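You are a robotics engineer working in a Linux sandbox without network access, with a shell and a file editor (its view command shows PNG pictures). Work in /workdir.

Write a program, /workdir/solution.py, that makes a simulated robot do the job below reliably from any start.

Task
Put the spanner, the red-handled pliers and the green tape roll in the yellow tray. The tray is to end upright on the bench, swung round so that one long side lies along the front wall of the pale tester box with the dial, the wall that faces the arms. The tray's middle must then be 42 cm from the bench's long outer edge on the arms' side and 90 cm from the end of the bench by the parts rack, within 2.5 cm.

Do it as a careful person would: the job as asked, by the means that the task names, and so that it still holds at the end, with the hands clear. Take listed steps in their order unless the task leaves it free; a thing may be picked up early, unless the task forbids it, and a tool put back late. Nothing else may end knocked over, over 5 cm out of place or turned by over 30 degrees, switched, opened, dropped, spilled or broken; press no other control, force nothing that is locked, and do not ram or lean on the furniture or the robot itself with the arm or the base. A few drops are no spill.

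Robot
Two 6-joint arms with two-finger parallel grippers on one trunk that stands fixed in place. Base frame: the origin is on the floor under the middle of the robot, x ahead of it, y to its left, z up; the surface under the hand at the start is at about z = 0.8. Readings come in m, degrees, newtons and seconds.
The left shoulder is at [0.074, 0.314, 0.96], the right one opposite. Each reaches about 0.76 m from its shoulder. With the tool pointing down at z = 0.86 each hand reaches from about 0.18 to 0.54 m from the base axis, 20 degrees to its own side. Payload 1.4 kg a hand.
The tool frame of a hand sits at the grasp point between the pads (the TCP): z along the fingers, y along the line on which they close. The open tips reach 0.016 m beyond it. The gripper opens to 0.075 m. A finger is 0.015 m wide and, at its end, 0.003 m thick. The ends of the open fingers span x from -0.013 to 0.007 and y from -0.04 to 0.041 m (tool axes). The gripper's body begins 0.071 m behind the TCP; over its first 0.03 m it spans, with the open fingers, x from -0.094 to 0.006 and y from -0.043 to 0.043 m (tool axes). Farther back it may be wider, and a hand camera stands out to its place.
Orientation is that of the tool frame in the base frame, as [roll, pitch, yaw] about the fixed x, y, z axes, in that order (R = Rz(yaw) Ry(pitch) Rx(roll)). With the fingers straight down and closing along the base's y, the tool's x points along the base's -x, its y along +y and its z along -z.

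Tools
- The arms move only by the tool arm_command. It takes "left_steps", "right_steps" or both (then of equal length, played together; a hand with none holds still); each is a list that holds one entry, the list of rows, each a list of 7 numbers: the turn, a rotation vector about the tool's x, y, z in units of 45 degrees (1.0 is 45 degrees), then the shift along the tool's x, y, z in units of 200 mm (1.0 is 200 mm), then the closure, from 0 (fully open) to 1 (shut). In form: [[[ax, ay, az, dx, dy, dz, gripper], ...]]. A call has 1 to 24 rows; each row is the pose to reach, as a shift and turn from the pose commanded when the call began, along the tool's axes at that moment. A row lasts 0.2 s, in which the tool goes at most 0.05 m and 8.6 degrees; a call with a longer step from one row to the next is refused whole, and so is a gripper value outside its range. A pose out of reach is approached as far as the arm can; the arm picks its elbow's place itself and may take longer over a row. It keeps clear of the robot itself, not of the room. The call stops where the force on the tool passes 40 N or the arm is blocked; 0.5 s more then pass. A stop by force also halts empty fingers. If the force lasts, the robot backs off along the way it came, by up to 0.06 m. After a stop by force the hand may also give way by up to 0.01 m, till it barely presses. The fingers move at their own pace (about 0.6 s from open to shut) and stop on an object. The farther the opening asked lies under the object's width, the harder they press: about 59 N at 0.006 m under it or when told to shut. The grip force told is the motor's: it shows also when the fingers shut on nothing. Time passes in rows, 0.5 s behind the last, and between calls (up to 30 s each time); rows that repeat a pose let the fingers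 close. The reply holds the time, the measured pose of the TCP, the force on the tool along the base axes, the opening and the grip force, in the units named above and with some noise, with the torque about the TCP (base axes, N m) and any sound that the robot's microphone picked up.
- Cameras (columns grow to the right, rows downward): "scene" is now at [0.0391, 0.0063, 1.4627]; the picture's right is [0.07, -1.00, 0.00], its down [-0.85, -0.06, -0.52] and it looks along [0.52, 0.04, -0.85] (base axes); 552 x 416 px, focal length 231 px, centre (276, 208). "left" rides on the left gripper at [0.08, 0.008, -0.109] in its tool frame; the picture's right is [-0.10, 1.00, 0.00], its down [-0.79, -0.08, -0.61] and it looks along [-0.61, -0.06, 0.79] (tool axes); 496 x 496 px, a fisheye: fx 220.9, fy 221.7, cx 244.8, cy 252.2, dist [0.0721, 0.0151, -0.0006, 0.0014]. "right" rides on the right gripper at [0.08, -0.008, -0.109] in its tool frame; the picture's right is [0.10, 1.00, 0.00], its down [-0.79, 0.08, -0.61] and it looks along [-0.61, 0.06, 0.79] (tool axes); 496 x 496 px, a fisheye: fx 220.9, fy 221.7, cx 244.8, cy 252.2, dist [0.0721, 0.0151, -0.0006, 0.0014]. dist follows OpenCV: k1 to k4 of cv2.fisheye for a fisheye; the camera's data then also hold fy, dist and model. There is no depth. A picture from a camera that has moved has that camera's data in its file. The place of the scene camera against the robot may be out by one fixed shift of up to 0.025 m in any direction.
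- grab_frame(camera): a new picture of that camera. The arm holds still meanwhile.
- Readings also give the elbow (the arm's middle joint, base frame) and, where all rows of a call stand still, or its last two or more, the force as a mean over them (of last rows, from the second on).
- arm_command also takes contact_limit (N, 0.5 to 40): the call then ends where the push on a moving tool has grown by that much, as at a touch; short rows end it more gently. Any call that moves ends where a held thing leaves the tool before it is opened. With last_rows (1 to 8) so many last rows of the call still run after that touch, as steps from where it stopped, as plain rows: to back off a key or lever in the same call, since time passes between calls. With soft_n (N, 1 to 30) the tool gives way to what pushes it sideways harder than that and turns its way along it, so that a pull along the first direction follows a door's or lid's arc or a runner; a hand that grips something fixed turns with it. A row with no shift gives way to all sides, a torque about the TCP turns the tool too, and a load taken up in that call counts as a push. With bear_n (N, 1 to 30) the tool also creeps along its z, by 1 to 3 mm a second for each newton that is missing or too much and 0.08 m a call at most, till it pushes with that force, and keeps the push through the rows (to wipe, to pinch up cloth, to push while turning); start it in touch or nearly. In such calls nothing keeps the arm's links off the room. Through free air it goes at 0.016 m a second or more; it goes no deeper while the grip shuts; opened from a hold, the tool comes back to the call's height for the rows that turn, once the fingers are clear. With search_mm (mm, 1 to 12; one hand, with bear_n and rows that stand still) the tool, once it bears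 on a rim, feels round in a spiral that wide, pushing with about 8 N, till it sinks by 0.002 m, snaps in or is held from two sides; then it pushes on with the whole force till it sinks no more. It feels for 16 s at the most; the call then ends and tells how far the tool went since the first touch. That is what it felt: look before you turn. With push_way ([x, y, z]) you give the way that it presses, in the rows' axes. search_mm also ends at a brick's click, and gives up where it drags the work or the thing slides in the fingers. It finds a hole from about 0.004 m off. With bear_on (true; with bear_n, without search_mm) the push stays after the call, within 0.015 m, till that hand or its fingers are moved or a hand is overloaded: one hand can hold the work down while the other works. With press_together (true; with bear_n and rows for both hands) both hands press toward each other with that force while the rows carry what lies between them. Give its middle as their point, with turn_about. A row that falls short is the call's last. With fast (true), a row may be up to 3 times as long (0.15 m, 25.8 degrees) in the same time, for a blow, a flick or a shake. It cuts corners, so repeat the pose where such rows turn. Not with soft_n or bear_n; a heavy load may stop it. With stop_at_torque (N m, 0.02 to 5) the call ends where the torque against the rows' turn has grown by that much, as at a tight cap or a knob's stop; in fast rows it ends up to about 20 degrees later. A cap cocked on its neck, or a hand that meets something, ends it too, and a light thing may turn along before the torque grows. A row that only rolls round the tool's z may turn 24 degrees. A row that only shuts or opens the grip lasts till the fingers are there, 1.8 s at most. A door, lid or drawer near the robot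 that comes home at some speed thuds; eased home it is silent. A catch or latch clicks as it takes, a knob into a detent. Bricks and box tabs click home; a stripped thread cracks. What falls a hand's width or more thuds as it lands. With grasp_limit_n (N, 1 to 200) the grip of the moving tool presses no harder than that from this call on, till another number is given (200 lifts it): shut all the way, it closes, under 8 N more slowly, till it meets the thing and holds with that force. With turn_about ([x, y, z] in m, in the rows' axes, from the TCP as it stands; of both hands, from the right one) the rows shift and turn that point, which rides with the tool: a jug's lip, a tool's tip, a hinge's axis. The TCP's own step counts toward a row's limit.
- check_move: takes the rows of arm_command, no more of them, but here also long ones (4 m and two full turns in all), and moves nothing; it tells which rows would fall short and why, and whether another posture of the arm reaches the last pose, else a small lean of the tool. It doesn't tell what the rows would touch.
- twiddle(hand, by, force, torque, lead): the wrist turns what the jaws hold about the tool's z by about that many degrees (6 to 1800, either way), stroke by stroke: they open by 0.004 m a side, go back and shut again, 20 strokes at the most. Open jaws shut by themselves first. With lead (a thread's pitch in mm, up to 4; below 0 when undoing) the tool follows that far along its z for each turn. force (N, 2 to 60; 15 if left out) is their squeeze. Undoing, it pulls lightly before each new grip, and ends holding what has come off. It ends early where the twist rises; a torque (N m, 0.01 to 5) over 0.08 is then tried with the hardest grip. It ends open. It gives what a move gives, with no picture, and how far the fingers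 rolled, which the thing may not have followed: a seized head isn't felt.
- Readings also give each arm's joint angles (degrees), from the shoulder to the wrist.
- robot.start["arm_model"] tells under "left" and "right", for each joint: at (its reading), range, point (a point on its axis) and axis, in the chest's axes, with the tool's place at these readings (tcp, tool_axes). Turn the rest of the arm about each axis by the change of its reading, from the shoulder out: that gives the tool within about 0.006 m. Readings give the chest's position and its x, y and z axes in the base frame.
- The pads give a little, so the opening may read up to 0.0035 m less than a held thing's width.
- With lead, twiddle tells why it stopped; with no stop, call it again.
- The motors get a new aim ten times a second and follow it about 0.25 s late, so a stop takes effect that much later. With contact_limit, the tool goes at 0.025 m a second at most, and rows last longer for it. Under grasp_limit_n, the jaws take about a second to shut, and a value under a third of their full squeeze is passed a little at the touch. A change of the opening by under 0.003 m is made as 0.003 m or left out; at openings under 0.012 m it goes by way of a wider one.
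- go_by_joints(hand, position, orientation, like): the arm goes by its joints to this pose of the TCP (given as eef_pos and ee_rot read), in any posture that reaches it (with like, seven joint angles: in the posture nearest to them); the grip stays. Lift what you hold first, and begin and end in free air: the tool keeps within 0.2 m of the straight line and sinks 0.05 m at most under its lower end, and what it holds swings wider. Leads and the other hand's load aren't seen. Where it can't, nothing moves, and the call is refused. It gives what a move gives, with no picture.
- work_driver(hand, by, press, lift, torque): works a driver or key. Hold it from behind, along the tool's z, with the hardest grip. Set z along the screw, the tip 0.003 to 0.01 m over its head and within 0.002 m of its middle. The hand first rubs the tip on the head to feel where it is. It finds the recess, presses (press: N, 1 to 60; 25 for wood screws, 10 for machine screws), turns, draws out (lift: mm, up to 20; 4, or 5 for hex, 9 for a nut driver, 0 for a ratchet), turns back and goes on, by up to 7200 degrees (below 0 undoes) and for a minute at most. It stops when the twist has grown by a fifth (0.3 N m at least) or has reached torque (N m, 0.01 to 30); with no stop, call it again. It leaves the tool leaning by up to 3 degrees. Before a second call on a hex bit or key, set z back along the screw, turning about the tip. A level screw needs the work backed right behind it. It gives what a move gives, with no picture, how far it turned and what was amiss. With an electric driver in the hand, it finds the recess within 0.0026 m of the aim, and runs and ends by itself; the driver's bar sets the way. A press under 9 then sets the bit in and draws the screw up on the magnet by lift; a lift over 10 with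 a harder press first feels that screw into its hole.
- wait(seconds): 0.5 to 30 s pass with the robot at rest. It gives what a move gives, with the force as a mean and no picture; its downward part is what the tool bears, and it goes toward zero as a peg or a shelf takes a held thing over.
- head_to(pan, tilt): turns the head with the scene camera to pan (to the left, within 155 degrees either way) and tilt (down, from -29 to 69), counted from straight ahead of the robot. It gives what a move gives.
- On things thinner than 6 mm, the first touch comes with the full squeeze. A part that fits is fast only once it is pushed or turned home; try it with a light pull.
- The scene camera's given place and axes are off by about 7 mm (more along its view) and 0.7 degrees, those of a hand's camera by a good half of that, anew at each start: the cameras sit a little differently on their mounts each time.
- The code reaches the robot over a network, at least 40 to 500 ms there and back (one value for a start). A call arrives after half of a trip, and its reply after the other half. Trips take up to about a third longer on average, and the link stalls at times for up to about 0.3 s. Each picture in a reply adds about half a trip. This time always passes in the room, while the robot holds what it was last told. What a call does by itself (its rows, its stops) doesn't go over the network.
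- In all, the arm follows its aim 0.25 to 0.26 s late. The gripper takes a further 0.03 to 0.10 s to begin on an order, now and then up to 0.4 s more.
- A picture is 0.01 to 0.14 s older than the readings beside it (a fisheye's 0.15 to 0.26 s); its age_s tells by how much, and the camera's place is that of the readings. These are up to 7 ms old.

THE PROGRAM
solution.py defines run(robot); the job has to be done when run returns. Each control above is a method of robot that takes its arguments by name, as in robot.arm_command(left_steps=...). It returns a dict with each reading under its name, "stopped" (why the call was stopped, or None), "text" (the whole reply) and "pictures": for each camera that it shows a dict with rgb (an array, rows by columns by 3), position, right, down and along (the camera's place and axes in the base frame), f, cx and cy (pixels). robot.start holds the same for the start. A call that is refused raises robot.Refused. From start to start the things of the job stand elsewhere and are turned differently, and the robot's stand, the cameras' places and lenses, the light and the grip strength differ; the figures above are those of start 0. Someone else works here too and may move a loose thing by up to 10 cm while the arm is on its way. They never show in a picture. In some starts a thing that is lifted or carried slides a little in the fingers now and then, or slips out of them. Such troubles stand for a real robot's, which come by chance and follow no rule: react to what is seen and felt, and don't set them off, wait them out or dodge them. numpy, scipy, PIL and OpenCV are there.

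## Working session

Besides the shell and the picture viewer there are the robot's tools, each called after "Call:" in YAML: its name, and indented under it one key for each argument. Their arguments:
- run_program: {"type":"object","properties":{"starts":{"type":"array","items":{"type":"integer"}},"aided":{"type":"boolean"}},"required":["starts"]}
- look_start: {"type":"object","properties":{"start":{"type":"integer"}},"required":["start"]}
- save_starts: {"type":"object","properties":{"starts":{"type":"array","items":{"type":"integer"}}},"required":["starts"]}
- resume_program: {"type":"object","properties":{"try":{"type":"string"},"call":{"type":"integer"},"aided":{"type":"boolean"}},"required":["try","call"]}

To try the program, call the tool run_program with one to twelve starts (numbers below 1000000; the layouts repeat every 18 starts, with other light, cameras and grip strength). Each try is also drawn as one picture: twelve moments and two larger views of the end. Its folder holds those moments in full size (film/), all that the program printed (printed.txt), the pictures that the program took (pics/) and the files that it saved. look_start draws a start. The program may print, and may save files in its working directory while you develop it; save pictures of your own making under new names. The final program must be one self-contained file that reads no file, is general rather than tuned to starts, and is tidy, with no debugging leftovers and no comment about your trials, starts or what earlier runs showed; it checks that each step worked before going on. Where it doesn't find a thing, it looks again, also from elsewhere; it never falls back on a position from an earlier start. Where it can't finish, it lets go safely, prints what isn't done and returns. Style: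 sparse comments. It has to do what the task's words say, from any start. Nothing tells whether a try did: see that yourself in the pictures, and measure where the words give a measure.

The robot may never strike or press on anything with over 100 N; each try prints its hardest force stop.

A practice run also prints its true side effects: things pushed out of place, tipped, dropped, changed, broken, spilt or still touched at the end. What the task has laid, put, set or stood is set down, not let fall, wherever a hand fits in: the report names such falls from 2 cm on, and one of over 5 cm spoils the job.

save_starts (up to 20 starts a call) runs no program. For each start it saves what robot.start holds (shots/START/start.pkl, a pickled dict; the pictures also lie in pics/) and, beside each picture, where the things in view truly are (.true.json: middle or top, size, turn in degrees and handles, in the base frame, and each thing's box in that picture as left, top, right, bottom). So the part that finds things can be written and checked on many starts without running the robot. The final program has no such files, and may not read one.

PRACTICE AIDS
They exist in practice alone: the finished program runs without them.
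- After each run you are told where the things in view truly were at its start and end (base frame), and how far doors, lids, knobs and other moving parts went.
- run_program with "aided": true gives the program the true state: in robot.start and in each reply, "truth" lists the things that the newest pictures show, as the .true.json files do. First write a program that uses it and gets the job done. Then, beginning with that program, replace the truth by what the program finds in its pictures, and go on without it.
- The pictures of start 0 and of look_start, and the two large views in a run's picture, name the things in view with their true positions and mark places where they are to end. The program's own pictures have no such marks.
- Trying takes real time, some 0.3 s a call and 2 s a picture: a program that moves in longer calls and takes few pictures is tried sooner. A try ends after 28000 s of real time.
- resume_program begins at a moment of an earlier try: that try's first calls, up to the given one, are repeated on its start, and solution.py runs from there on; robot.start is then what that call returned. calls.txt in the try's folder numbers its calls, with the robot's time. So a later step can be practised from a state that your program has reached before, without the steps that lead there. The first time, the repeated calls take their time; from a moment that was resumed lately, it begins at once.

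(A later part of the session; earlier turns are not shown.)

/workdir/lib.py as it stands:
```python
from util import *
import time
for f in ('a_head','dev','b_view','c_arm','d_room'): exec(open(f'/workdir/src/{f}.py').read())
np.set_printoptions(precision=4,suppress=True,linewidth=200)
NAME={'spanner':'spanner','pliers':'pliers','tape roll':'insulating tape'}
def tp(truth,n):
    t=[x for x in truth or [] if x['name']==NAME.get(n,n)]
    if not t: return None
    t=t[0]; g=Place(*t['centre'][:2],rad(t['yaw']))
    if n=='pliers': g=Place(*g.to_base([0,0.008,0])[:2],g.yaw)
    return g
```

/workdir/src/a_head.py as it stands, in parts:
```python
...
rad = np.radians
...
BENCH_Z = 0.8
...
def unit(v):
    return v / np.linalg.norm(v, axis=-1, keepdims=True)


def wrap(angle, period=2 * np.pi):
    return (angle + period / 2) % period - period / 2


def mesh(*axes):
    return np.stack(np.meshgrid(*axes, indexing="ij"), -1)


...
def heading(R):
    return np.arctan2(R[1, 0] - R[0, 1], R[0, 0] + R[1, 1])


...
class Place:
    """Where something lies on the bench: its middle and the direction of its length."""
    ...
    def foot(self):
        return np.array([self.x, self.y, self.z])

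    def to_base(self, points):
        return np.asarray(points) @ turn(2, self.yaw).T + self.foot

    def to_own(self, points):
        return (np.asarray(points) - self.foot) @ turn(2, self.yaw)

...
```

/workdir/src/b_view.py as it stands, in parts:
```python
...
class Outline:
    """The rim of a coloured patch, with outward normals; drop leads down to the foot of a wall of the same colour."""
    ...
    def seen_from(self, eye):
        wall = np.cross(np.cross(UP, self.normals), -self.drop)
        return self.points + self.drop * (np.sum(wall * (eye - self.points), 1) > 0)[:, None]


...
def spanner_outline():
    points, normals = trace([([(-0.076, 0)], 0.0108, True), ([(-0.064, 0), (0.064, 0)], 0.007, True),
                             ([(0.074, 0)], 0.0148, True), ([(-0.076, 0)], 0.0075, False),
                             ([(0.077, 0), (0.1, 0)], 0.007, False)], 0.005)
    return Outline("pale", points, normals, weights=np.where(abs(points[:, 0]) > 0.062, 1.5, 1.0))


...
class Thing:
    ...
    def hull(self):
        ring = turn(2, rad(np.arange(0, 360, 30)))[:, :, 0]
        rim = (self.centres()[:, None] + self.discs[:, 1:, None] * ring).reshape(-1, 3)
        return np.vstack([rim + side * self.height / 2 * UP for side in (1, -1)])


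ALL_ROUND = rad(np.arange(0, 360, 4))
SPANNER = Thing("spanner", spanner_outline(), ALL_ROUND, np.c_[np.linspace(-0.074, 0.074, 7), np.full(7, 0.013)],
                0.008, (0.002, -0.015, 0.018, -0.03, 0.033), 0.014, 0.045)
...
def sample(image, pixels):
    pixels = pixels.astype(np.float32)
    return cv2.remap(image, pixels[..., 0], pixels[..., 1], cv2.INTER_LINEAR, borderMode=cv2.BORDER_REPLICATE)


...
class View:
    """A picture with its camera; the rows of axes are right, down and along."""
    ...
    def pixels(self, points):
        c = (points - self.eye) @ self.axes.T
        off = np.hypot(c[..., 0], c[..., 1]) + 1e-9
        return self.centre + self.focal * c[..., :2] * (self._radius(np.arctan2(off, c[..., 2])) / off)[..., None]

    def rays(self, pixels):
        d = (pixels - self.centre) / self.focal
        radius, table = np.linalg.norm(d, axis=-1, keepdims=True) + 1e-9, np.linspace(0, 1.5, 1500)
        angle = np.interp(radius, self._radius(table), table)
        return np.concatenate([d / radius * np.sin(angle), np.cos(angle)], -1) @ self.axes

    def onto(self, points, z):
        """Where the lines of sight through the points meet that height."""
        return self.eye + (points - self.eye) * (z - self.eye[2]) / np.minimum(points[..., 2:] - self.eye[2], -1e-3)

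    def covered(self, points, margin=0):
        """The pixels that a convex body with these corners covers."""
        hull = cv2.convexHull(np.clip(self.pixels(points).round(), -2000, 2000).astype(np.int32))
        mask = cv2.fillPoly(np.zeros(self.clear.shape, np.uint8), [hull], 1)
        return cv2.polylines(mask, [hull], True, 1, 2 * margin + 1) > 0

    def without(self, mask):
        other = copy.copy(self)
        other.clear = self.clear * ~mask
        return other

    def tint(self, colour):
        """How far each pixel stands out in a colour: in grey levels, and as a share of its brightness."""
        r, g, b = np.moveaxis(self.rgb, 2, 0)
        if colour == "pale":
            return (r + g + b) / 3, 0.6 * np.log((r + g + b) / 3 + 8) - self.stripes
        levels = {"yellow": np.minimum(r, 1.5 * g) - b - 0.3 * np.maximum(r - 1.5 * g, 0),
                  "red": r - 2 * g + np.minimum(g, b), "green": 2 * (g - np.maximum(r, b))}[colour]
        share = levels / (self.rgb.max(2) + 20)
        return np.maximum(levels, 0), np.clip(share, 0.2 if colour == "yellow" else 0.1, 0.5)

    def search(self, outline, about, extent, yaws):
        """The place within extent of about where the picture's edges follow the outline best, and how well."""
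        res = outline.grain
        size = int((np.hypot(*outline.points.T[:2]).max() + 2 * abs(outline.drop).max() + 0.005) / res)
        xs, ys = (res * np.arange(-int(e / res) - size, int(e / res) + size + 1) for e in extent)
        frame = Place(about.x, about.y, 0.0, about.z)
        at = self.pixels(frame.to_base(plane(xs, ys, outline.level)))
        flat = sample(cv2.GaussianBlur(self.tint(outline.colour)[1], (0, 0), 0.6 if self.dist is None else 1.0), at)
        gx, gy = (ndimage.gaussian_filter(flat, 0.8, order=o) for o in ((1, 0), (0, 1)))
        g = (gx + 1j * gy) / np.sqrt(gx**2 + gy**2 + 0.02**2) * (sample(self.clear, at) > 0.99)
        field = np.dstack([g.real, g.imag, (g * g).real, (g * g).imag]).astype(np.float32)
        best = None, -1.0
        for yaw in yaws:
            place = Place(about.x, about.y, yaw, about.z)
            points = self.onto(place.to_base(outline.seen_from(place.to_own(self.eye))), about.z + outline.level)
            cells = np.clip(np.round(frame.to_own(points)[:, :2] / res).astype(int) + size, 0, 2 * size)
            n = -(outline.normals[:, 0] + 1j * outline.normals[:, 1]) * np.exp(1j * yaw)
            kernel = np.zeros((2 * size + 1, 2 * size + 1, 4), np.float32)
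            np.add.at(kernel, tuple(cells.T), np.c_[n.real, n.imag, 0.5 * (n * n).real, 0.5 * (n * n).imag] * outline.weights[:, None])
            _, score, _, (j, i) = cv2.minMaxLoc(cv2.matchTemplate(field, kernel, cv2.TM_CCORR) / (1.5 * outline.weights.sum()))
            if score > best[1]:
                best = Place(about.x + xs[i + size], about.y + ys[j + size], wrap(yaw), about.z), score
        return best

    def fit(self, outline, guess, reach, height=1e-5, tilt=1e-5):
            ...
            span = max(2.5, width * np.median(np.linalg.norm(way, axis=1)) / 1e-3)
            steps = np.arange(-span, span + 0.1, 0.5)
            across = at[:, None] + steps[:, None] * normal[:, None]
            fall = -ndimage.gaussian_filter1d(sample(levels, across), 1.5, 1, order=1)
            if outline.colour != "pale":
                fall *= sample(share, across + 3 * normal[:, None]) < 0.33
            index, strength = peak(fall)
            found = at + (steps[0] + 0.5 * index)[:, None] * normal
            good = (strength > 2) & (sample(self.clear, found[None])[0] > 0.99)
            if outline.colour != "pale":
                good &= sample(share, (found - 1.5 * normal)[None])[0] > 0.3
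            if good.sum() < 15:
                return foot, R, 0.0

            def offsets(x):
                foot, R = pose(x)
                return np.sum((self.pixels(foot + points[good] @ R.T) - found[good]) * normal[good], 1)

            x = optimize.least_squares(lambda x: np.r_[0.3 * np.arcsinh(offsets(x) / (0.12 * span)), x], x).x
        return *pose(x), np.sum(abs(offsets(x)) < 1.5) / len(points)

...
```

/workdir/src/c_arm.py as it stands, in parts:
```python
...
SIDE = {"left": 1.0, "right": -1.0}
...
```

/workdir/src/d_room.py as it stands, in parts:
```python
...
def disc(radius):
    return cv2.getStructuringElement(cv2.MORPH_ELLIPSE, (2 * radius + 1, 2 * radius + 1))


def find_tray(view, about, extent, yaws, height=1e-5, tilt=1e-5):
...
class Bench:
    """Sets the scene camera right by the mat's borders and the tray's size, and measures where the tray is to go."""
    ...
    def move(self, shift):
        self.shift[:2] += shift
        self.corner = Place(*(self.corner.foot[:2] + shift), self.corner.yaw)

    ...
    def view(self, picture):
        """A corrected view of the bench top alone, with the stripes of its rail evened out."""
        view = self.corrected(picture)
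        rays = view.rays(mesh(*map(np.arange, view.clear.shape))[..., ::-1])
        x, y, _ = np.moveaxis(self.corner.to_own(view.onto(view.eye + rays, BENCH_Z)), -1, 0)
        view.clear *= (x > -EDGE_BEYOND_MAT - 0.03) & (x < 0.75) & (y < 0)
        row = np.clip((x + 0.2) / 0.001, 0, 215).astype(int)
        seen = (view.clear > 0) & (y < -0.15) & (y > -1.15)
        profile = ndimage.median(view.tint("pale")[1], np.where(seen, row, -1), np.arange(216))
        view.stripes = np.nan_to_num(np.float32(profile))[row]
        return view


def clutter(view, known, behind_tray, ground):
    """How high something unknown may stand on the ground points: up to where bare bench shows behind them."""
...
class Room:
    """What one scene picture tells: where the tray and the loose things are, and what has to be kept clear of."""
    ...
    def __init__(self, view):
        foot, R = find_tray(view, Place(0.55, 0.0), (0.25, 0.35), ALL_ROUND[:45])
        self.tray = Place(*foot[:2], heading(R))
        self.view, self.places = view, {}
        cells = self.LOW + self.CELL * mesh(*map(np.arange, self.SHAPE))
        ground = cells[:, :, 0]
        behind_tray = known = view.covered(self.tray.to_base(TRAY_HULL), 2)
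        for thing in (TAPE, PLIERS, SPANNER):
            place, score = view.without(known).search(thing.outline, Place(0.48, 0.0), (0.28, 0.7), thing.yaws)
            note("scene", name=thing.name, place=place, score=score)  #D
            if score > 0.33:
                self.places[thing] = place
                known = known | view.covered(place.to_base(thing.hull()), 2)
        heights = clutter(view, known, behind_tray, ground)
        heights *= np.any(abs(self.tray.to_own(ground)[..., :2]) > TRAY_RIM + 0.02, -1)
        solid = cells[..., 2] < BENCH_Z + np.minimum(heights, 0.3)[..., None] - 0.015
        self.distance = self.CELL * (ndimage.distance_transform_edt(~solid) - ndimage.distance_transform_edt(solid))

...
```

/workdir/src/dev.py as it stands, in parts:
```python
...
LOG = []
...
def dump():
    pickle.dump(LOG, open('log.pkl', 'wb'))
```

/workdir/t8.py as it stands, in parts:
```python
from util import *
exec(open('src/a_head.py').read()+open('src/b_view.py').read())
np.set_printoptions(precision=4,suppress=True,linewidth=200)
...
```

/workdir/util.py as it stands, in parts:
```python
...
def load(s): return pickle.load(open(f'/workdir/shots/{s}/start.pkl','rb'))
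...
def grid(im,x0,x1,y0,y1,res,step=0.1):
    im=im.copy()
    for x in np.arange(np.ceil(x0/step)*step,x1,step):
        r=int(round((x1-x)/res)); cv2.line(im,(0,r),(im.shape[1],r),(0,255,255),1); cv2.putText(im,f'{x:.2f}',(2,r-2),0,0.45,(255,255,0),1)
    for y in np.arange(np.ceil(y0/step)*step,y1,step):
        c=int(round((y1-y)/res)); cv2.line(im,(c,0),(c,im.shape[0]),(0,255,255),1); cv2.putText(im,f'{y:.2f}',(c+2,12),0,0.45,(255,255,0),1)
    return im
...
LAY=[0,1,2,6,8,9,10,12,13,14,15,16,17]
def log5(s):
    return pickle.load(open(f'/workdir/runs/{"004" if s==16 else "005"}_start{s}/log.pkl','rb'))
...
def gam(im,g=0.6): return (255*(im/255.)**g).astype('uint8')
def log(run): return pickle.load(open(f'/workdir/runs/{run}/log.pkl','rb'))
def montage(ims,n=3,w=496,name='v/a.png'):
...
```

View /workdir/v/a.png

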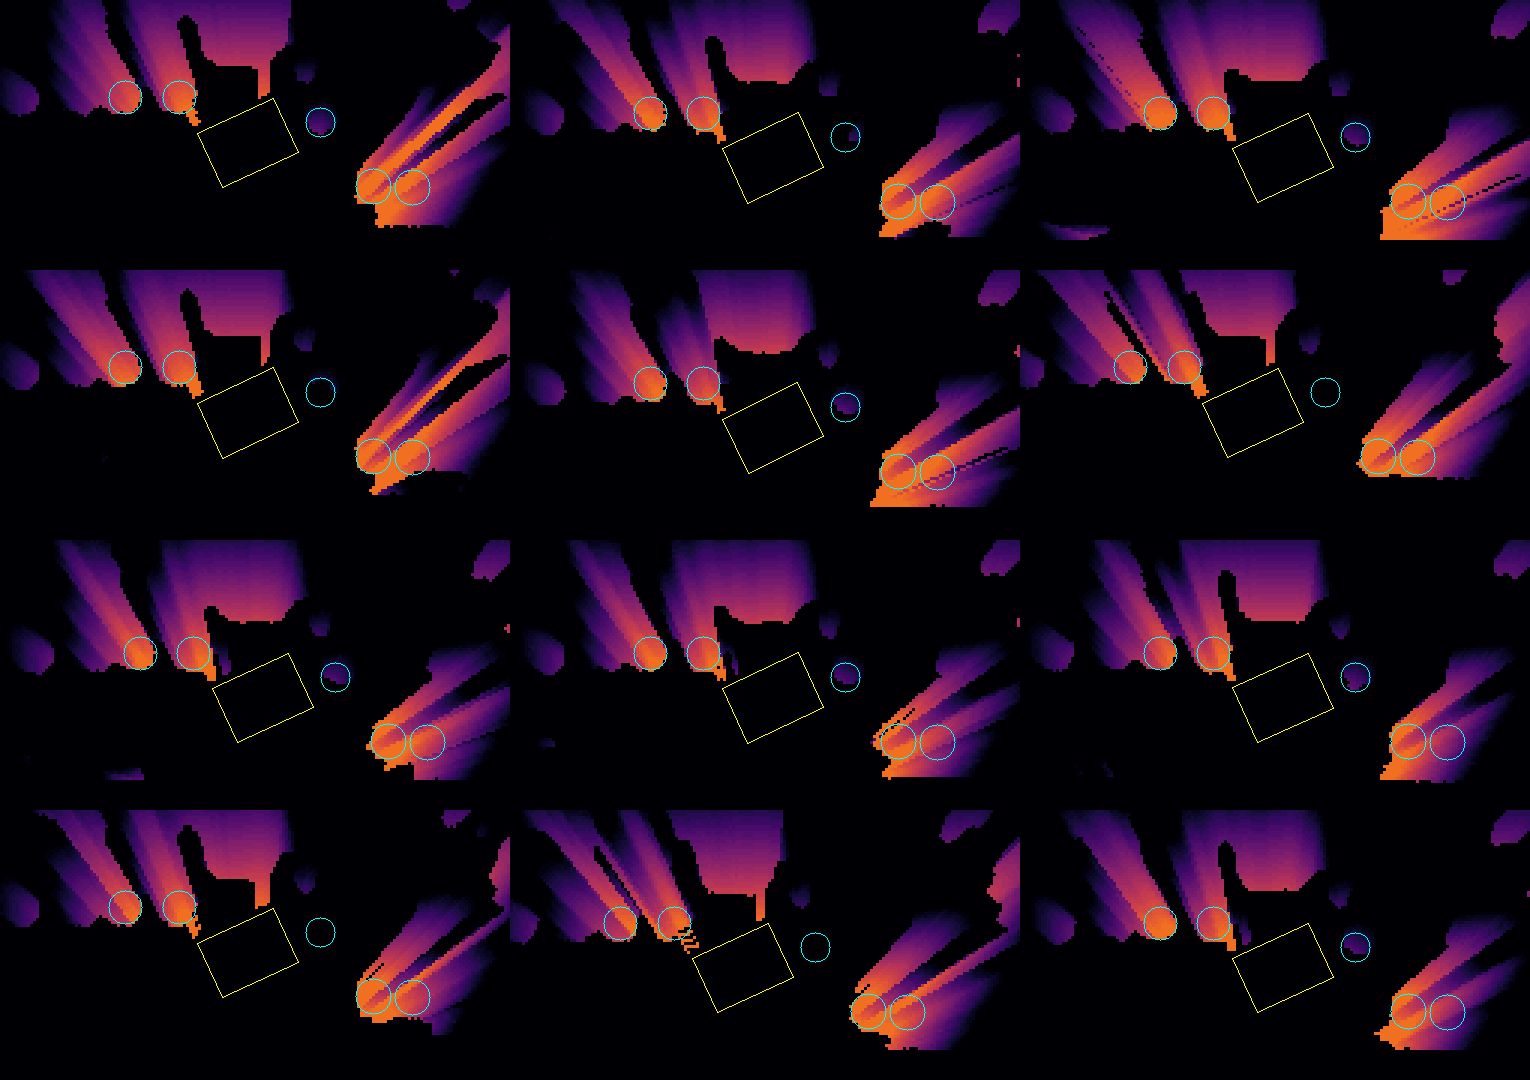

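```bash
cd /workdir; python3 - <<'E'
b=open('src/b_view.py').read()
b=b.replace('''    return Outline("pale", points, normals, weights=np.where(abs(points[:, 0]) > 0.062, 1.5, 1.0))
''','''    # Edges that run on past its ends belong to something else.
    beyond = mesh(np.r_[-0.14:-0.095:0.002, 0.097:0.142:0.002], [-0.007, 0.007], [0.005]).reshape(-1, 3)
    return Outline("pale", np.vstack([points, beyond]), np.vstack([normals, unit(beyond * [0, 1, 0])]),
                   weights=np.r_[np.ones(len(points)), -np.ones(len(beyond))])
''')
b=b.replace("/ (1.5 * outline.weights.sum()))","/ (1.5 * np.sum(outline.weights > 0)))")
b=b.replace("good = (strength > 2) & (sample(self.clear, found[None])[0] > 0.99)","good = (strength > 2) & (outline.weights > 0) & (sample(self.clear, found[None])[0] > 0.99)")
b=b.replace("np.sum(abs(offsets(x)) < 1.5) / len(points)","np.sum(abs(offsets(x)) < 1.5) / np.sum(outline.weights > 0)")
open('src/b_view.py','w').write(b)
s=open('src/d_room.py').read()
s=s.replace('''            place, score = view.without(known).search(thing.outline''','''            hidden = known
            if thing is SPANNER:
                standing = view.onto(view.eye + view.rays(view.grid()), BENCH_Z)
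                hidden = known | ndimage.binary_dilation(clutter(view, known, behind_tray, standing) > 0.03, disc(3))
                self.hidden = hidden  #D
            place, score = view.without(hidden).search(thing.outline''')
s=s.replace('''        rays = view.rays(mesh(*map(np.arange, view.clear.shape))[..., ::-1])
        x, y, _ = np.moveaxis(self.corner.to_own(view.onto(view.eye + rays, BENCH_Z)), -1, 0)
''','''        x, y, _ = np.moveaxis(self.corner.to_own(view.ground()), -1, 0)
''')
s=s.replace('''                standing = view.onto(view.eye + view.rays(view.grid()), BENCH_Z)
''','').replace("behind_tray, standing)","behind_tray, view.ground())")
open('src/d_room.py','w').write(s)
b=open('src/b_view.py').read()
b=b.replace('''    def covered(''','''    def ground(self, z=BENCH_Z):
        """The point at that height behind each pixel."""
        return self.onto(self.eye + self.rays(mesh(*map(np.arange, self.clear.shape))[..., ::-1]), z)

    def covered(''')
open('src/b_view.py','w').write(b)
E
cat > t12.py <<'E'
from lib import *
import sys
from multiprocessing import Pool
def f(s):
    e=log5(s)[0]; b=Bench(e['pic']); v=b.view(e['pic']); fo,R=find_tray(v,Place(0.55,0.0),(0.25,0.35),ALL_ROUND[:45])
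    b.move(tp(e['truth'],'parts tray').foot[:2]-fo[:2]); LOG.clear(); v=b.view(e['pic']); r=Room(v)
    l=[l for l in LOG if l['tag']=='scene'][-1]; g=tp(e['truth'],'spanner'); p=l['place']
    fp,fs=v.without(r.hidden|v.covered(g.to_base(SPANNER.hull()),2)).search(SPANNER.outline,Place(0.48,0),(0.28,0.7),ALL_ROUND)
    print(s,'%.2f (%3.0f %3.0f %4.0f)'%(l['score'],1e3*(p.x-g.x),1e3*(p.y-g.y),np.degrees(wrap(p.yaw-g.yaw))),'false %.2f at %.2f %.2f %.0f'%(fs,fp.x,fp.y,np.degrees(fp.yaw)),flush=True)
if __name__=='__main__':
    cv2.setNumThreads(1)
    Pool(2).map(f,LAY)
E
python3 t12.py
```

```text
2 0.75 (  0  -1    1) false 0.59 at 0.75 -0.63 -44
0 0.68 ( -2  -1    0) false 0.41 at 0.76 -0.53 -48
6 0.78 (  3   4    1) false 0.58 at 0.74 -0.64 -44
1 0.61 (  7   5    1) false 0.48 at 0.72 -0.61 104
8 0.63 ( -3  -1   -1) false 0.45 at 0.75 -0.64 -72
10 0.59 ( -3   1   -0) false 0.42 at 0.40 0.01 88
9 0.71 ( -2  -2   -1) false 0.58 at 0.74 -0.63 -44
12 0.57 (405 -980  -46) false 0.57 at 0.74 -0.65 -44
13 0.78 (  2  -1    1) false 0.64 at 0.74 -0.64 -44
15 0.53 (  1   0   -1) false 0.45 at 0.76 -0.53 136
14 0.71 (  4  10   -3) false 0.53 at 0.73 -0.64 -48
16 0.60 (  3   0    0) false 0.57 at 0.73 -0.50 136
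17 0.61 (  4   3   -1) false 0.52 at 0.72 -0.62 136
```

```bash
cd /workdir; python3 - <<'E'
b=open('src/b_view.py').read()
b=b.replace("return (r + g + b) / 3, 0.6 * np.log((r + g + b) / 3 + 8) - self.stripes","return self.rgb.min(2), 0.6 * np.log(self.rgb.min(2) + 8) - self.stripes")
open('src/b_view.py','w').write(b)
s=open('src/d_room.py').read()
s=s.replace("Place(0.48, 0.0), (0.28, 0.7), thing.yaws","Place(0.46, 0.0), (0.24, 0.7), thing.yaws")
open('src/d_room.py','w').write(s)
E
sed -i 's/Place(0.48,0),(0.28,0.7)/Place(0.46,0),(0.24,0.7)/' t12.py; python3 t12.py
cat > t13.py <<'E'
from lib import *
def tool(e):
    h=e['cam']; return np.array(e['now'][h+'_eef_pos']),Rotation.from_euler('xyz',e['now'][h+'_ee_rot'],degrees=True).as_matrix()
if __name__=='__main__':
  L=[e for e in log('007_start1') if e['tag']=='shot' and e['cam']!='scene']
  ims=[]
  for e in (L[0],L[2]):
    v=View(e['pic']); p,R=tool(e); g=e['now'][e['cam']+'_width']/2
    x0,y0,k=70,190,2.2
    im=cv2.resize(gam(v.rgb)[y0:420,x0:430],None,fx=k,fy=k,interpolation=cv2.INTER_CUBIC)
    t=np.linspace(0,1,12)[:,None]
    for s in (1,-1):
        inner=np.array([-0.013,s*g,0.016])*(1-t)+t*np.array([-0.094,s*g,-0.065])
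        z=np.linspace(0.016,-0.065,12); outer=np.c_[np.full(12,0.006),s*(g+np.interp(-z,[-0.016,0.015,0.05],[0.003,0.008,0.023])),z]
        for P,c in ((inner,(255,0,0)),(outer,(0,255,0))):
            for u in v.pixels(p+P@R.T): cv2.circle(im,tuple(np.round((u+0.5-[x0,y0])*k).astype(int)),2,c,-1)
    for u in v.pixels(p+mesh(np.linspace(-.094,.006,4),np.linspace(-.046,.046,5),[-.071,-.101]).reshape(-1,3)@R.T): cv2.circle(im,tuple(np.round((u+0.5-[x0,y0])*k).astype(int)),2,(0,255,255),-1)
    ims.append(im)
  montage(ims,2,792)
E
python3 t13.py
```

```text
2 0.76 (  0  -1    1) false 0.39 at 0.29 0.31 -88
0 0.70 ( -2  -1    0) false 0.33 at 0.40 0.69 92
6 0.78 (  3   4    1) false 0.43 at 0.30 -0.01 84
1 0.57 (  7   5    1) false 0.39 at 0.35 -0.16 84
8 0.50 ( -3  -1   -1) false 0.42 at 0.34 0.62 -88
10 0.60 ( -3   3   -0) false 0.40 at 0.40 0.01 88
9 0.72 ( -2  -2   -1) false 0.38 at 0.28 0.04 -84
12 0.54 ( -1   2    2) false 0.43 at 0.29 0.20 92
13 0.78 (  2  -1    1) false 0.42 at 0.24 0.67 -92
15 0.51 (  1   0   -1) false 0.33 at 0.40 -0.04 -88
14 0.72 (  4  10   -3) false 0.44 at 0.25 0.63 88
16 0.58 (  3   0    0) false 0.37 at 0.25 0.54 84
17 0.62 (  4   3   -1) false 0.43 at 0.35 -0.10 -84Traceback (most recent call last):
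  File "/workdir/t13.py", line 8, in <module>
    v=View(e['pic']); p,R=tool(e); g=e['now'][e['cam']+'_width']/2
                          ~~~~^^^
  File "/workdir/t13.py", line 3, in tool
    h=e['cam']; return np.array(e['now'][h+'_eef_pos']),Rotation.from_euler('xyz',e['now'][h+'_ee_rot'],degrees=True).as_matrix()
                                ~~~~~~~~^^^^^^^^^^^^^^
KeyError: 'left_eef_pos'
```

View /workdir/v/a.png

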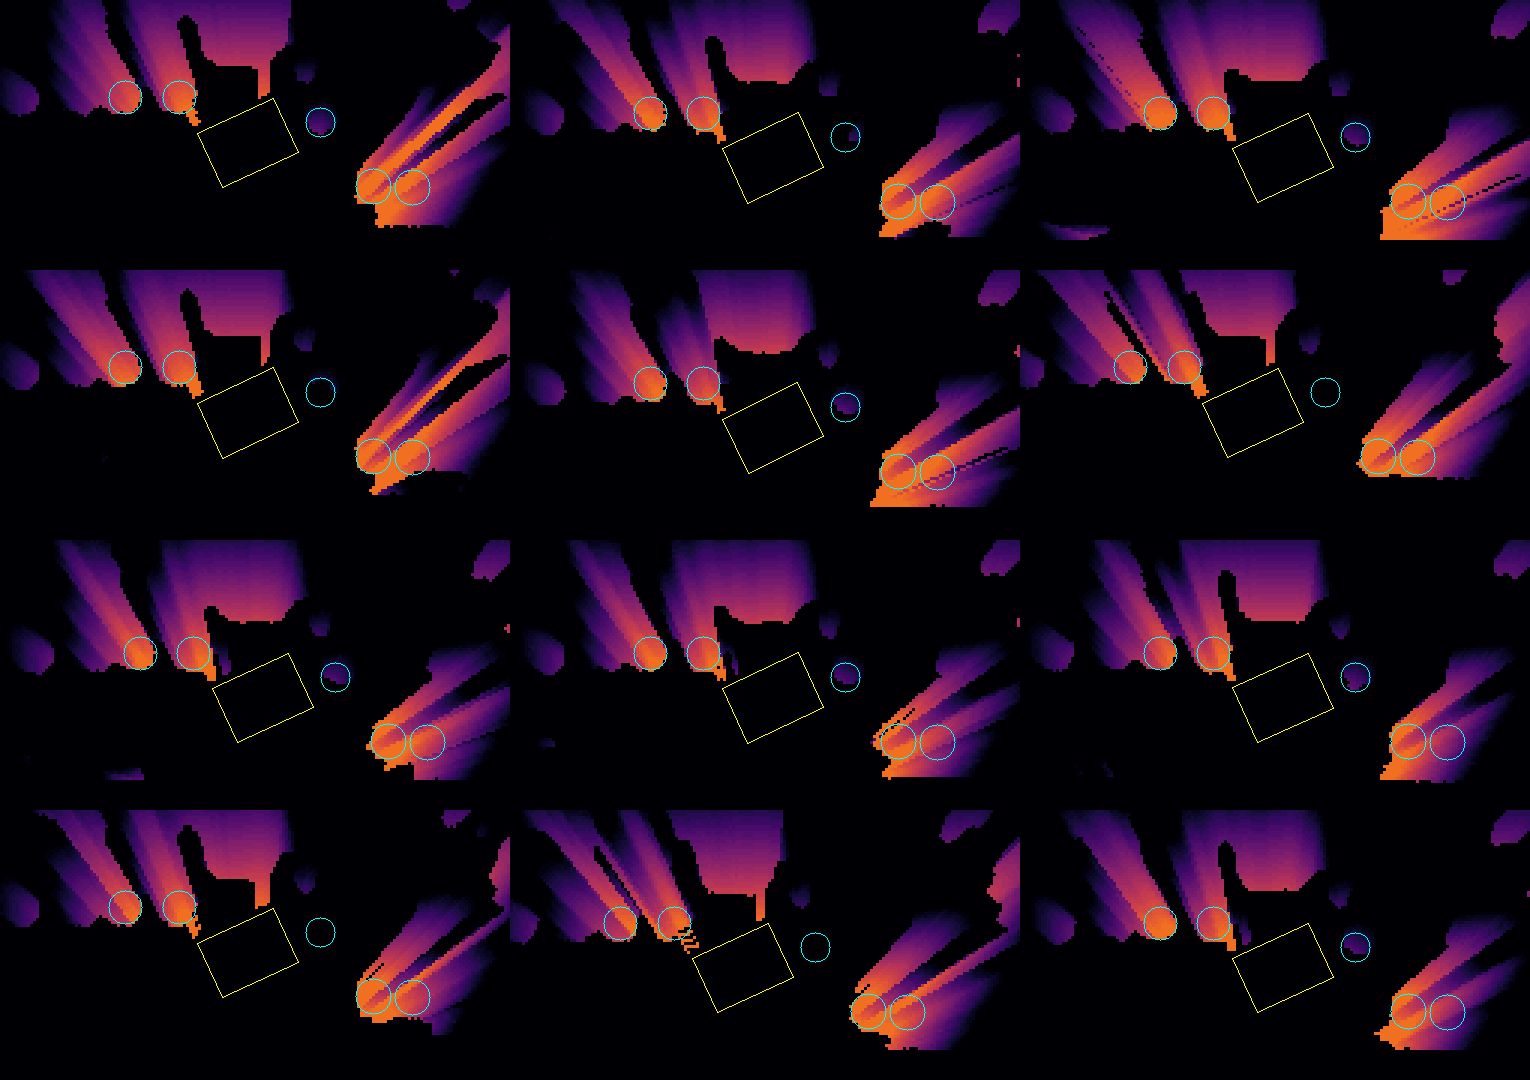

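```bash
cd /workdir; sed -i "s/L=\[e for e in log('007_start1').*/L=[log5(0)[3],0,log5(2)[7]]/" t13.py; python3 t13.py
```

```text
(no output)
```

View /workdir/v/a.png

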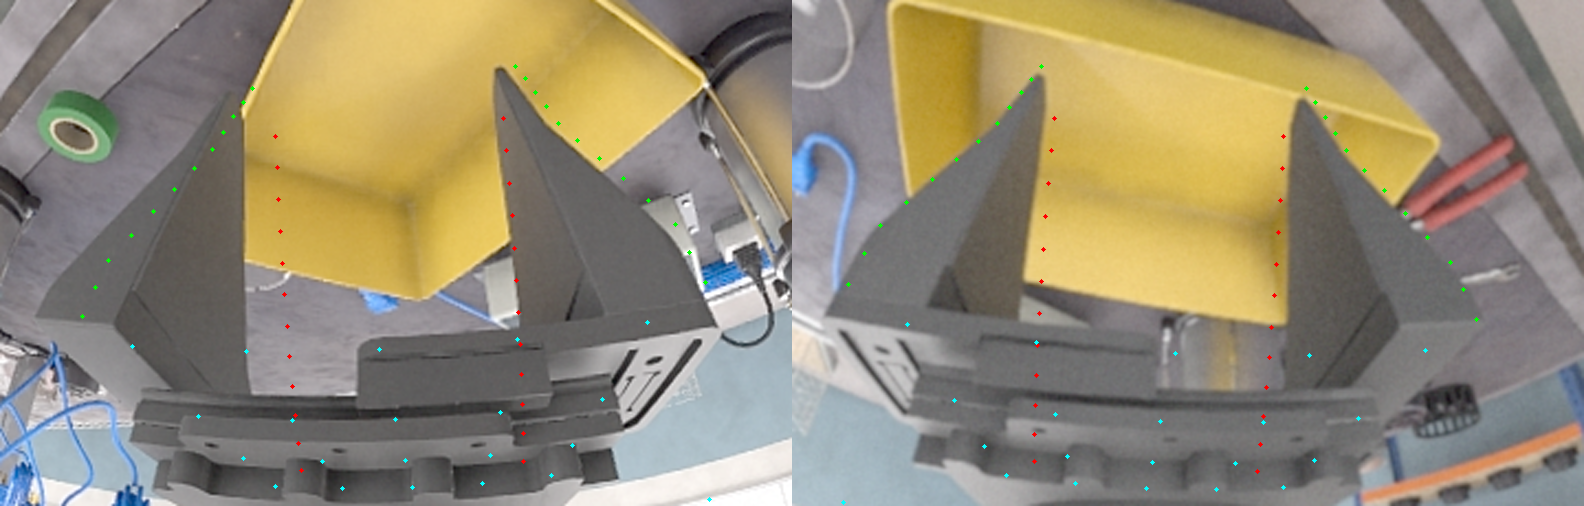

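```bash
cd /workdir; cat > t14.py <<'E'
from t13 import *
def edges(g,xb,yb,t1,t2,xt=0.002):
    t=np.linspace(0.03,1,14)[:,None]
    inner=np.array([xt,g,0.016])*(1-t)+t*np.array([xb,g+yb,-0.04])
    z=np.linspace(0.015,-0.05,14); outer=np.c_[np.interp(-z,[-0.016,0],[xt+0.001,0.006]),g+np.interp(-z,[-0.016,0.015,0.05],[0.002,t1,t2]),z]
    P=np.vstack([inner,outer]); N=np.r_[-np.ones(14),np.ones(14)][:,None]*[0,1,0]
    return np.vstack([P,P*[1,-1,1]]),np.vstack([N,N*[1,-1,1]])
def score(v,grey,p,R,P,N,shifts):
    a=[sample(grey,v.pixels(p+(P+s*0.0012*N-shifts[:,None])@R.T)) for s in (1,-1)]
    return np.tanh((a[0]-a[1])/0.15).mean(1)
D=[]
for s in LAY:
    for h in SIDE:
        D.append([(View(e['pic']),*tool(e),e['now'][h+'_width']/2) for e in log5(s) if e['cam']==h])
G=[[np.log(v.rgb.max(2)+8) for v,*_ in d] for d in D]
def best(k,par,c,step,n):
    S=c+mesh(*[np.arange(-n,n+1)*step]*3).reshape(-1,3)
    sc=np.mean([score(v,gr,p,R,*edges(g,*par),S) for (v,p,R,g),gr in zip(D[k],G[k])],0)
    return S[sc.argmax()],sc.max()
par=np.array([-0.05,0.0,0.008,0.023,0.002])
C=[best(k,par,np.zeros(3),0.002,6)[0] for k in range(len(D))]
def total(par): return np.mean([best(k,par,C[k],0.0007,1)[1] for k in range(len(D))])
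for it in range(4):
    C=[best(k,par,C[k],0.001,3)[0] for k in range(len(D))]
    for i,st in enumerate((0.005,0.001,0.001,0.001,0.001)):
        c=[par+np.eye(5)[i]*st*d for d in (-2,-1,0,1,2)]; t=[total(x) for x in c]; par=c[np.argmax(t)]
    print(par,max(t),np.mean(C,0),np.std(C,0))
print((np.array(C)*1000).round().reshape(-1,6))
E
python3 t14.py
```

```text
[-0.05   0.     0.007  0.022  0.003] 0.7399871 [-0.0016 -0.      0.0012] [0.0029 0.0026 0.0032]
[-0.045 -0.001  0.007  0.022  0.003] 0.76017815 [-0.0018  0.      0.0003] [0.0029 0.0026 0.0032]
[-0.04  -0.002  0.007  0.022  0.003] 0.767421 [-0.0017 -0.     -0.0003] [0.0028 0.0026 0.0029]
[-0.035 -0.003  0.007  0.022  0.003] 0.77311873 [-0.0017 -0.     -0.0003] [0.0028 0.0025 0.0031]
[[-5.  5.  5.  0.  2. -4.]
 [-3.  6.  1. -1. -4. -2.]
 [-7. -1.  3. -1.  2.  2.]
 [ 0.  3.  4.  0. -2. -4.]
 [-7. -2.  2. -2. -3.  0.]
 [ 0.  0.  0.  2.  0. -3.]
 [-3. -2. -2. -2.  3. -5.]
 [-4.  1.  4. -2.  2. -1.]
 [-1.  0. -1.  2. -3.  2.]
 [-2.  0. -1. -6. -3.  2.]
 [ 3. -2. -7. -1.  0. -6.]
 [ 1. -2.  1. -2.  1.  0.]
 [ 3.  1.  0. -6. -3.  1.]]
```

```bash
cd /workdir; cat > src/e_hand.py <<'E'
# ---------------------------------------------------------------- the hand's shape and camera

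MIRROR = np.array([1, -1, 1])


def hand_spheres(opening, load=None):
    """Rows of (x, y, z, radius) in the tool frame that cover the hand and what it holds."""
    g = opening / 2
    half = np.array([(-0.003, g + 0.002, 0.012, 0.005), (0.0, g + 0.003, -0.008, 0.006), (-0.028, g + 0.003, -0.008, 0.006),
                     *[(x, g + 0.007, -0.03, 0.008) for x in (-0.002, -0.025, -0.048)],
                     *[(x, g + 0.011, -0.056, 0.013) for x in (-0.007, -0.03, -0.052, -0.075)],
                     *[(x, y, -0.085, 0.016) for x in (-0.01, -0.032, -0.056, -0.078) for y in (0.011, 0.033)]])
    middle = [(-0.044, 0, -0.12, 0.033), (-0.044, 0, -0.15, 0.033), (0.08, 0, -0.109, 0.018), (0.05, 0, -0.12, 0.012), (0.015, 0, -0.125, 0.012)]
    return np.vstack([half, half * [*MIRROR, 1], middle] + ([] if load is None else [load]))


def finger_edges(opening):
    """Points on the fingers' outlines as their camera sees them, and outward normals."""
    z = np.linspace(0.015, -0.05, 14)
    inner = np.linspace([0.002, 0, 0.014], [-0.04, -0.002, -0.04], 14)
    outer = np.c_[np.interp(-z, [-0.016, 0], [0.004, 0.006]), np.interp(-z, [-0.016, 0.015, 0.05], [0.002, 0.007, 0.022]), z]
    points = np.vstack([inner, outer]) + [0, opening / 2, 0]
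    normals = np.outer(np.repeat([-1, 1], 14), [0, 1, 0])
    return np.vstack([points, points * MIRROR]), np.vstack([normals, normals * MIRROR])


class HandCamera:
    """Learns from the fingers in its pictures how the camera really sits, and blanks the hand out."""
    SHIFTS = mesh(*[np.linspace(-0.01, 0.01, 21)] * 3).reshape(-1, 3)

    def __init__(self):
        self.evidence = -500 * np.sum(self.SHIFTS**2, 1)

    def view(self, picture, p, R, opening, load=None):
        view = View(picture)
        points, normals = finger_edges(opening)
        if load is None and opening > 0.03:
            grey = np.log(view.rgb.max(2) + 8)
            outside, inside = (sample(grey, view.pixels(p + (points + side * normals - self.SHIFTS[:, None]) @ R.T))
                               for side in (0.0012, -0.0012))
            self.evidence = self.evidence + np.tanh((outside - inside) / 0.15).mean(1)
        view.eye = view.eye + R @ self.SHIFTS[np.argmax(self.evidence)]
        finger = np.vstack([points[:28], mesh([0.006, -0.02], opening / 2 + np.array([0, 0.026]), [-0.075]).reshape(-1, 3)])
        body = mesh([-0.094, -0.02, 0.008], np.linspace(-0.048, 0.048, 5), [-0.062, -0.1, -0.19]).reshape(-1, 3)
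        for part in [finger, finger * MIRROR, body] + ([] if load is None else [load]):
            view.clear *= ~view.covered(p + part @ R.T, 4)
        return view


E
sed -i "s/'d_room')/'d_room','e_hand')/" lib.py
cat > t15.py <<'E'
from t13 import *
from multiprocessing import Pool
TH={'spanner':SPANNER,'pliers':PLIERS,'tape':TAPE}
def draw(v,o,f,R):
    im=gam(v.rgb); im[v.clear==0]//=2
    for u in v.pixels(f+o.seen_from((v.eye-f)@R)[o.weights>0]@R.T):
        if abs(u).max()<600: cv2.circle(im,tuple(np.round(u).astype(int)),1,(0,255,255),-1)
    return im
def f(s):
    cams={h:HandCamera() for h in SIDE}; out=[]; ims=[]; L=log5(s)
    for e in L[3:]:
        h=e['cam']; p,R=tool(e); v=cams[h].view(e['pic'],p,R,e['now'][h+'_width']); n=e['tag'].split('_')[0]
        if n=='tray':
            g=tp(e['truth'],'parts tray'); o=TRAY
            guess,sc=v.search(o,g,(0.12,0.12),g.yaw+rad(np.arange(-16,17,4))); fo,Ro,q=v.fit(o,guess,0.02,0.012,0.05); fs=0
        else:
            t=TH[n]; g=tp(e['truth'],t.name) or tp(L[0]['truth'],t.name); o=t.outline
            guess,sc=v.search(o,g,(0.13,0.13),t.yaws); fo,Ro,q=v.fit(o,guess,0.005,0.008,0.04)
            fs=v.without(v.covered(guess.to_base(t.hull()),3)).search(o,g,(0.13,0.13),t.yaws)[1]
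        d=1e3*(fo-g.foot)
        out.append('%s %.2f/%.2f q%.2f(%3.0f%4.0f%4.0f %3.0f° t%.0f)'%(n[:2],sc,fs,q,*d,np.degrees(wrap(heading(Ro)-g.yaw))*(n!='tape'),np.degrees(np.arccos(Ro[2,2]))))
        ims.append(draw(v,o,fo,Ro)[:400])
    print(s,'|'.join(out),flush=True)
    return ims
if __name__=='__main__':
    cv2.setNumThreads(1)
    pickle.dump(Pool(2).map(f,LAY),open('v/t15.pkl','wb'))
E
python3 t15.py
```

```text
0 tr 0.45/0.00 q0.47(-17  23  -8  -2° t6)|sp 0.67/0.37 q0.89(-12 -10  -7  -1° t3)|sp 0.67/0.40 q0.83( -5 -10  -7  -2° t2)|pl 0.96/0.07 q0.96(-12   3   8  -1° t4)|tr 0.44/0.00 q0.44( 10  -1   1  -4° t1)|ta 0.98/0.08 q1.00(  1   0   2   0° t4)
2 tr 0.34/0.00 q0.37(-10   9  -8  -1° t3)|sp 0.78/0.42 q0.92( -4  -5   0  -1° t1)|sp 0.70/0.39 q0.82( -0  -4  -3  -1° t1)|pl 0.95/0.07 q0.99( -6   1   1  -1° t4)|tr 0.45/0.00 q0.45( -5  -8  -3  -2° t3)|ta 0.98/0.10 q1.00( -7   1   3  -0° t1)
1 tr 0.42/0.00 q0.33( -4  -6   4  -3° t1)|sp 0.70/0.40 q0.86(  2   3   3  -2° t0)|sp 0.62/0.40 q0.73(  4   2  -0  -2° t2)|pl 0.96/0.06 q0.98(  2   0   2  -2° t4)|tr 0.45/0.00 q0.43(  7  12  13  -5° t0)|ta 0.98/0.08 q1.00(  6   8   2   0° t5)
6 tr 0.34/0.00 q0.34( -4   1   1   1° t1)|sp 0.89/0.32 q0.94( -0   1   4   1° t0)|sp 0.65/0.39 q0.78(  3  -1   1   1° t2)|pl 0.92/0.06 q0.93(  0  -4  -1   1° t3)|tr 0.35/0.00 q0.36(  6  30  11   3° t0)|ta 0.98/0.06 q0.96( 13   4   2  -0° t3)
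10 tr 0.38/0.00 q0.39( -4  -6  -4  -2° t1)|sp 0.69/0.40 q0.91(  2  -4  -5  -3° t3)|sp 0.71/0.42 q0.85(  2  -3  -6  -4° t3)|pl 0.94/0.09 q0.99(  2  -3   2  -2° t4)|tr 0.39/0.00 q0.41(  7  26  14   4° t2)|ta 0.98/0.07 q1.00( 12   8   1   0° t4)
8 tr 0.38/0.00 q0.33( -1   3  -2  -1° t1)|sp 0.72/0.43 q0.89(  0  -1   2  -0° t1)|sp 0.70/0.41 q0.88(  2  -3  -0  -0° t1)|pl 0.92/0.08 q0.95(  1   0  -3   0° t2)|tr 0.54/0.00 q0.67(-10  -2  -7   3° t4)|ta 0.98/0.10 q1.00( -6  -1   3   0° t2)
12 tr 0.36/0.00 q0.36( -7  14  -2  -2° t3)|sp 0.53/0.43 q0.79( -8  -3  -0  -2° t1)|sp 0.53/0.37 q0.81( -3  -3  -2  -2° t3)|pl 0.94/0.09 q1.00( -5   3   4  -2° t4)|tr 0.41/0.00 q0.41( 10   5   3  -0° t2)|ta 0.98/0.08 q1.00(  7  -2   2  -0° t4)
9 tr 0.38/0.00 q0.42(-12  15  -7   1° t4)|sp 0.63/0.35 q0.92( -5 -11  -3   1° t0)|sp 0.59/0.57 q0.62(  6 -17 -11   3° t3)|pl 0.90/0.09 q0.88(-11   1  -1   1° t1)|tr 0.39/0.00 q0.39( 10  21   7  -1° t1)|ta 0.97/0.08 q1.00( 10   5   0  -0° t4)
15 tr 0.38/0.00 q0.32(  5  -2   5   2° t1)|sp 0.58/0.56 q0.81(  3   4  -2   2° t2)|sp 0.60/0.40 q0.83(  1   3  -1   2° t2)|pl 0.94/0.07 q0.96(  6   1   2   2° t5)|tr 0.46/0.00 q0.45( -1   5  -1   1° t1)|ta 0.98/0.18 q1.00(  1   0   2  -0° t2)
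13 tr 0.34/0.00 q0.32( -1  -5   4   0° t1)|sp 0.80/0.47 q0.91(  4   2   4   0° t0)|sp 0.61/0.40 q0.68(  1   1   0   1° t2)|pl 0.93/0.19 q0.92(  4  -0   2  -0° t5)|tr 0.43/0.00 q0.42(  5  12   5   1° t1)|ta 0.98/0.15 q1.00(  7  -0   1   0° t4)
16 tr 0.42/0.00 q0.34( -8   3  -5  -3° t2)|sp 0.68/0.40 q0.93( -5  -6  -6  -3° t0)|sp 0.65/0.41 q0.91( -1  -5  -3  -3° t2)|pl 0.88/0.13 q0.92( -7   1  -5  -3° t0)|tr 0.42/0.00 q0.41( 12  12   9   1° t3)|ta 0.97/0.08 q0.85( 12   3  -0  -0° t2)
14 tr 0.35/0.00 q0.34( -3   2   1   1° t1)|sp 0.89/0.39 q0.93( -1   0  -4   1° t2)|sp 0.91/0.40 q0.86( -1   2  -0   1° t1)|pl 0.93/0.08 q0.96(  2  -3  -1   1° t2)|tr 0.42/0.00 q0.43(  4  -4   3  -2° t1)|ta 0.98/0.09 q1.00( -2  -2   4   0° t1)
17 tr 0.38/0.00 q0.32( -3  -8   4  -4° t0)|sp 0.65/0.37 q0.95(  1   7   2  -4° t0)|sp 0.64/0.35 q0.83(  2   8  -0  -4° t1)|pl 0.94/0.10 q0.96(  3  -1   0  -4° t1)|tr 0.39/0.00 q0.40( -1  13   5   3° t0)|ta 0.98/0.09 q1.00(  4   0   5  -0° t3)
```

```bash
cd /workdir; python3 - <<'E'
from util import *
I=dict(zip(LAY,pickle.load(open('v/t15.pkl','rb'))))
montage([I[9][2],I[15][1],I[12][1],I[6][4],I[0][0],I[16][5]],3,496)
E
```

```text
(no output)
```

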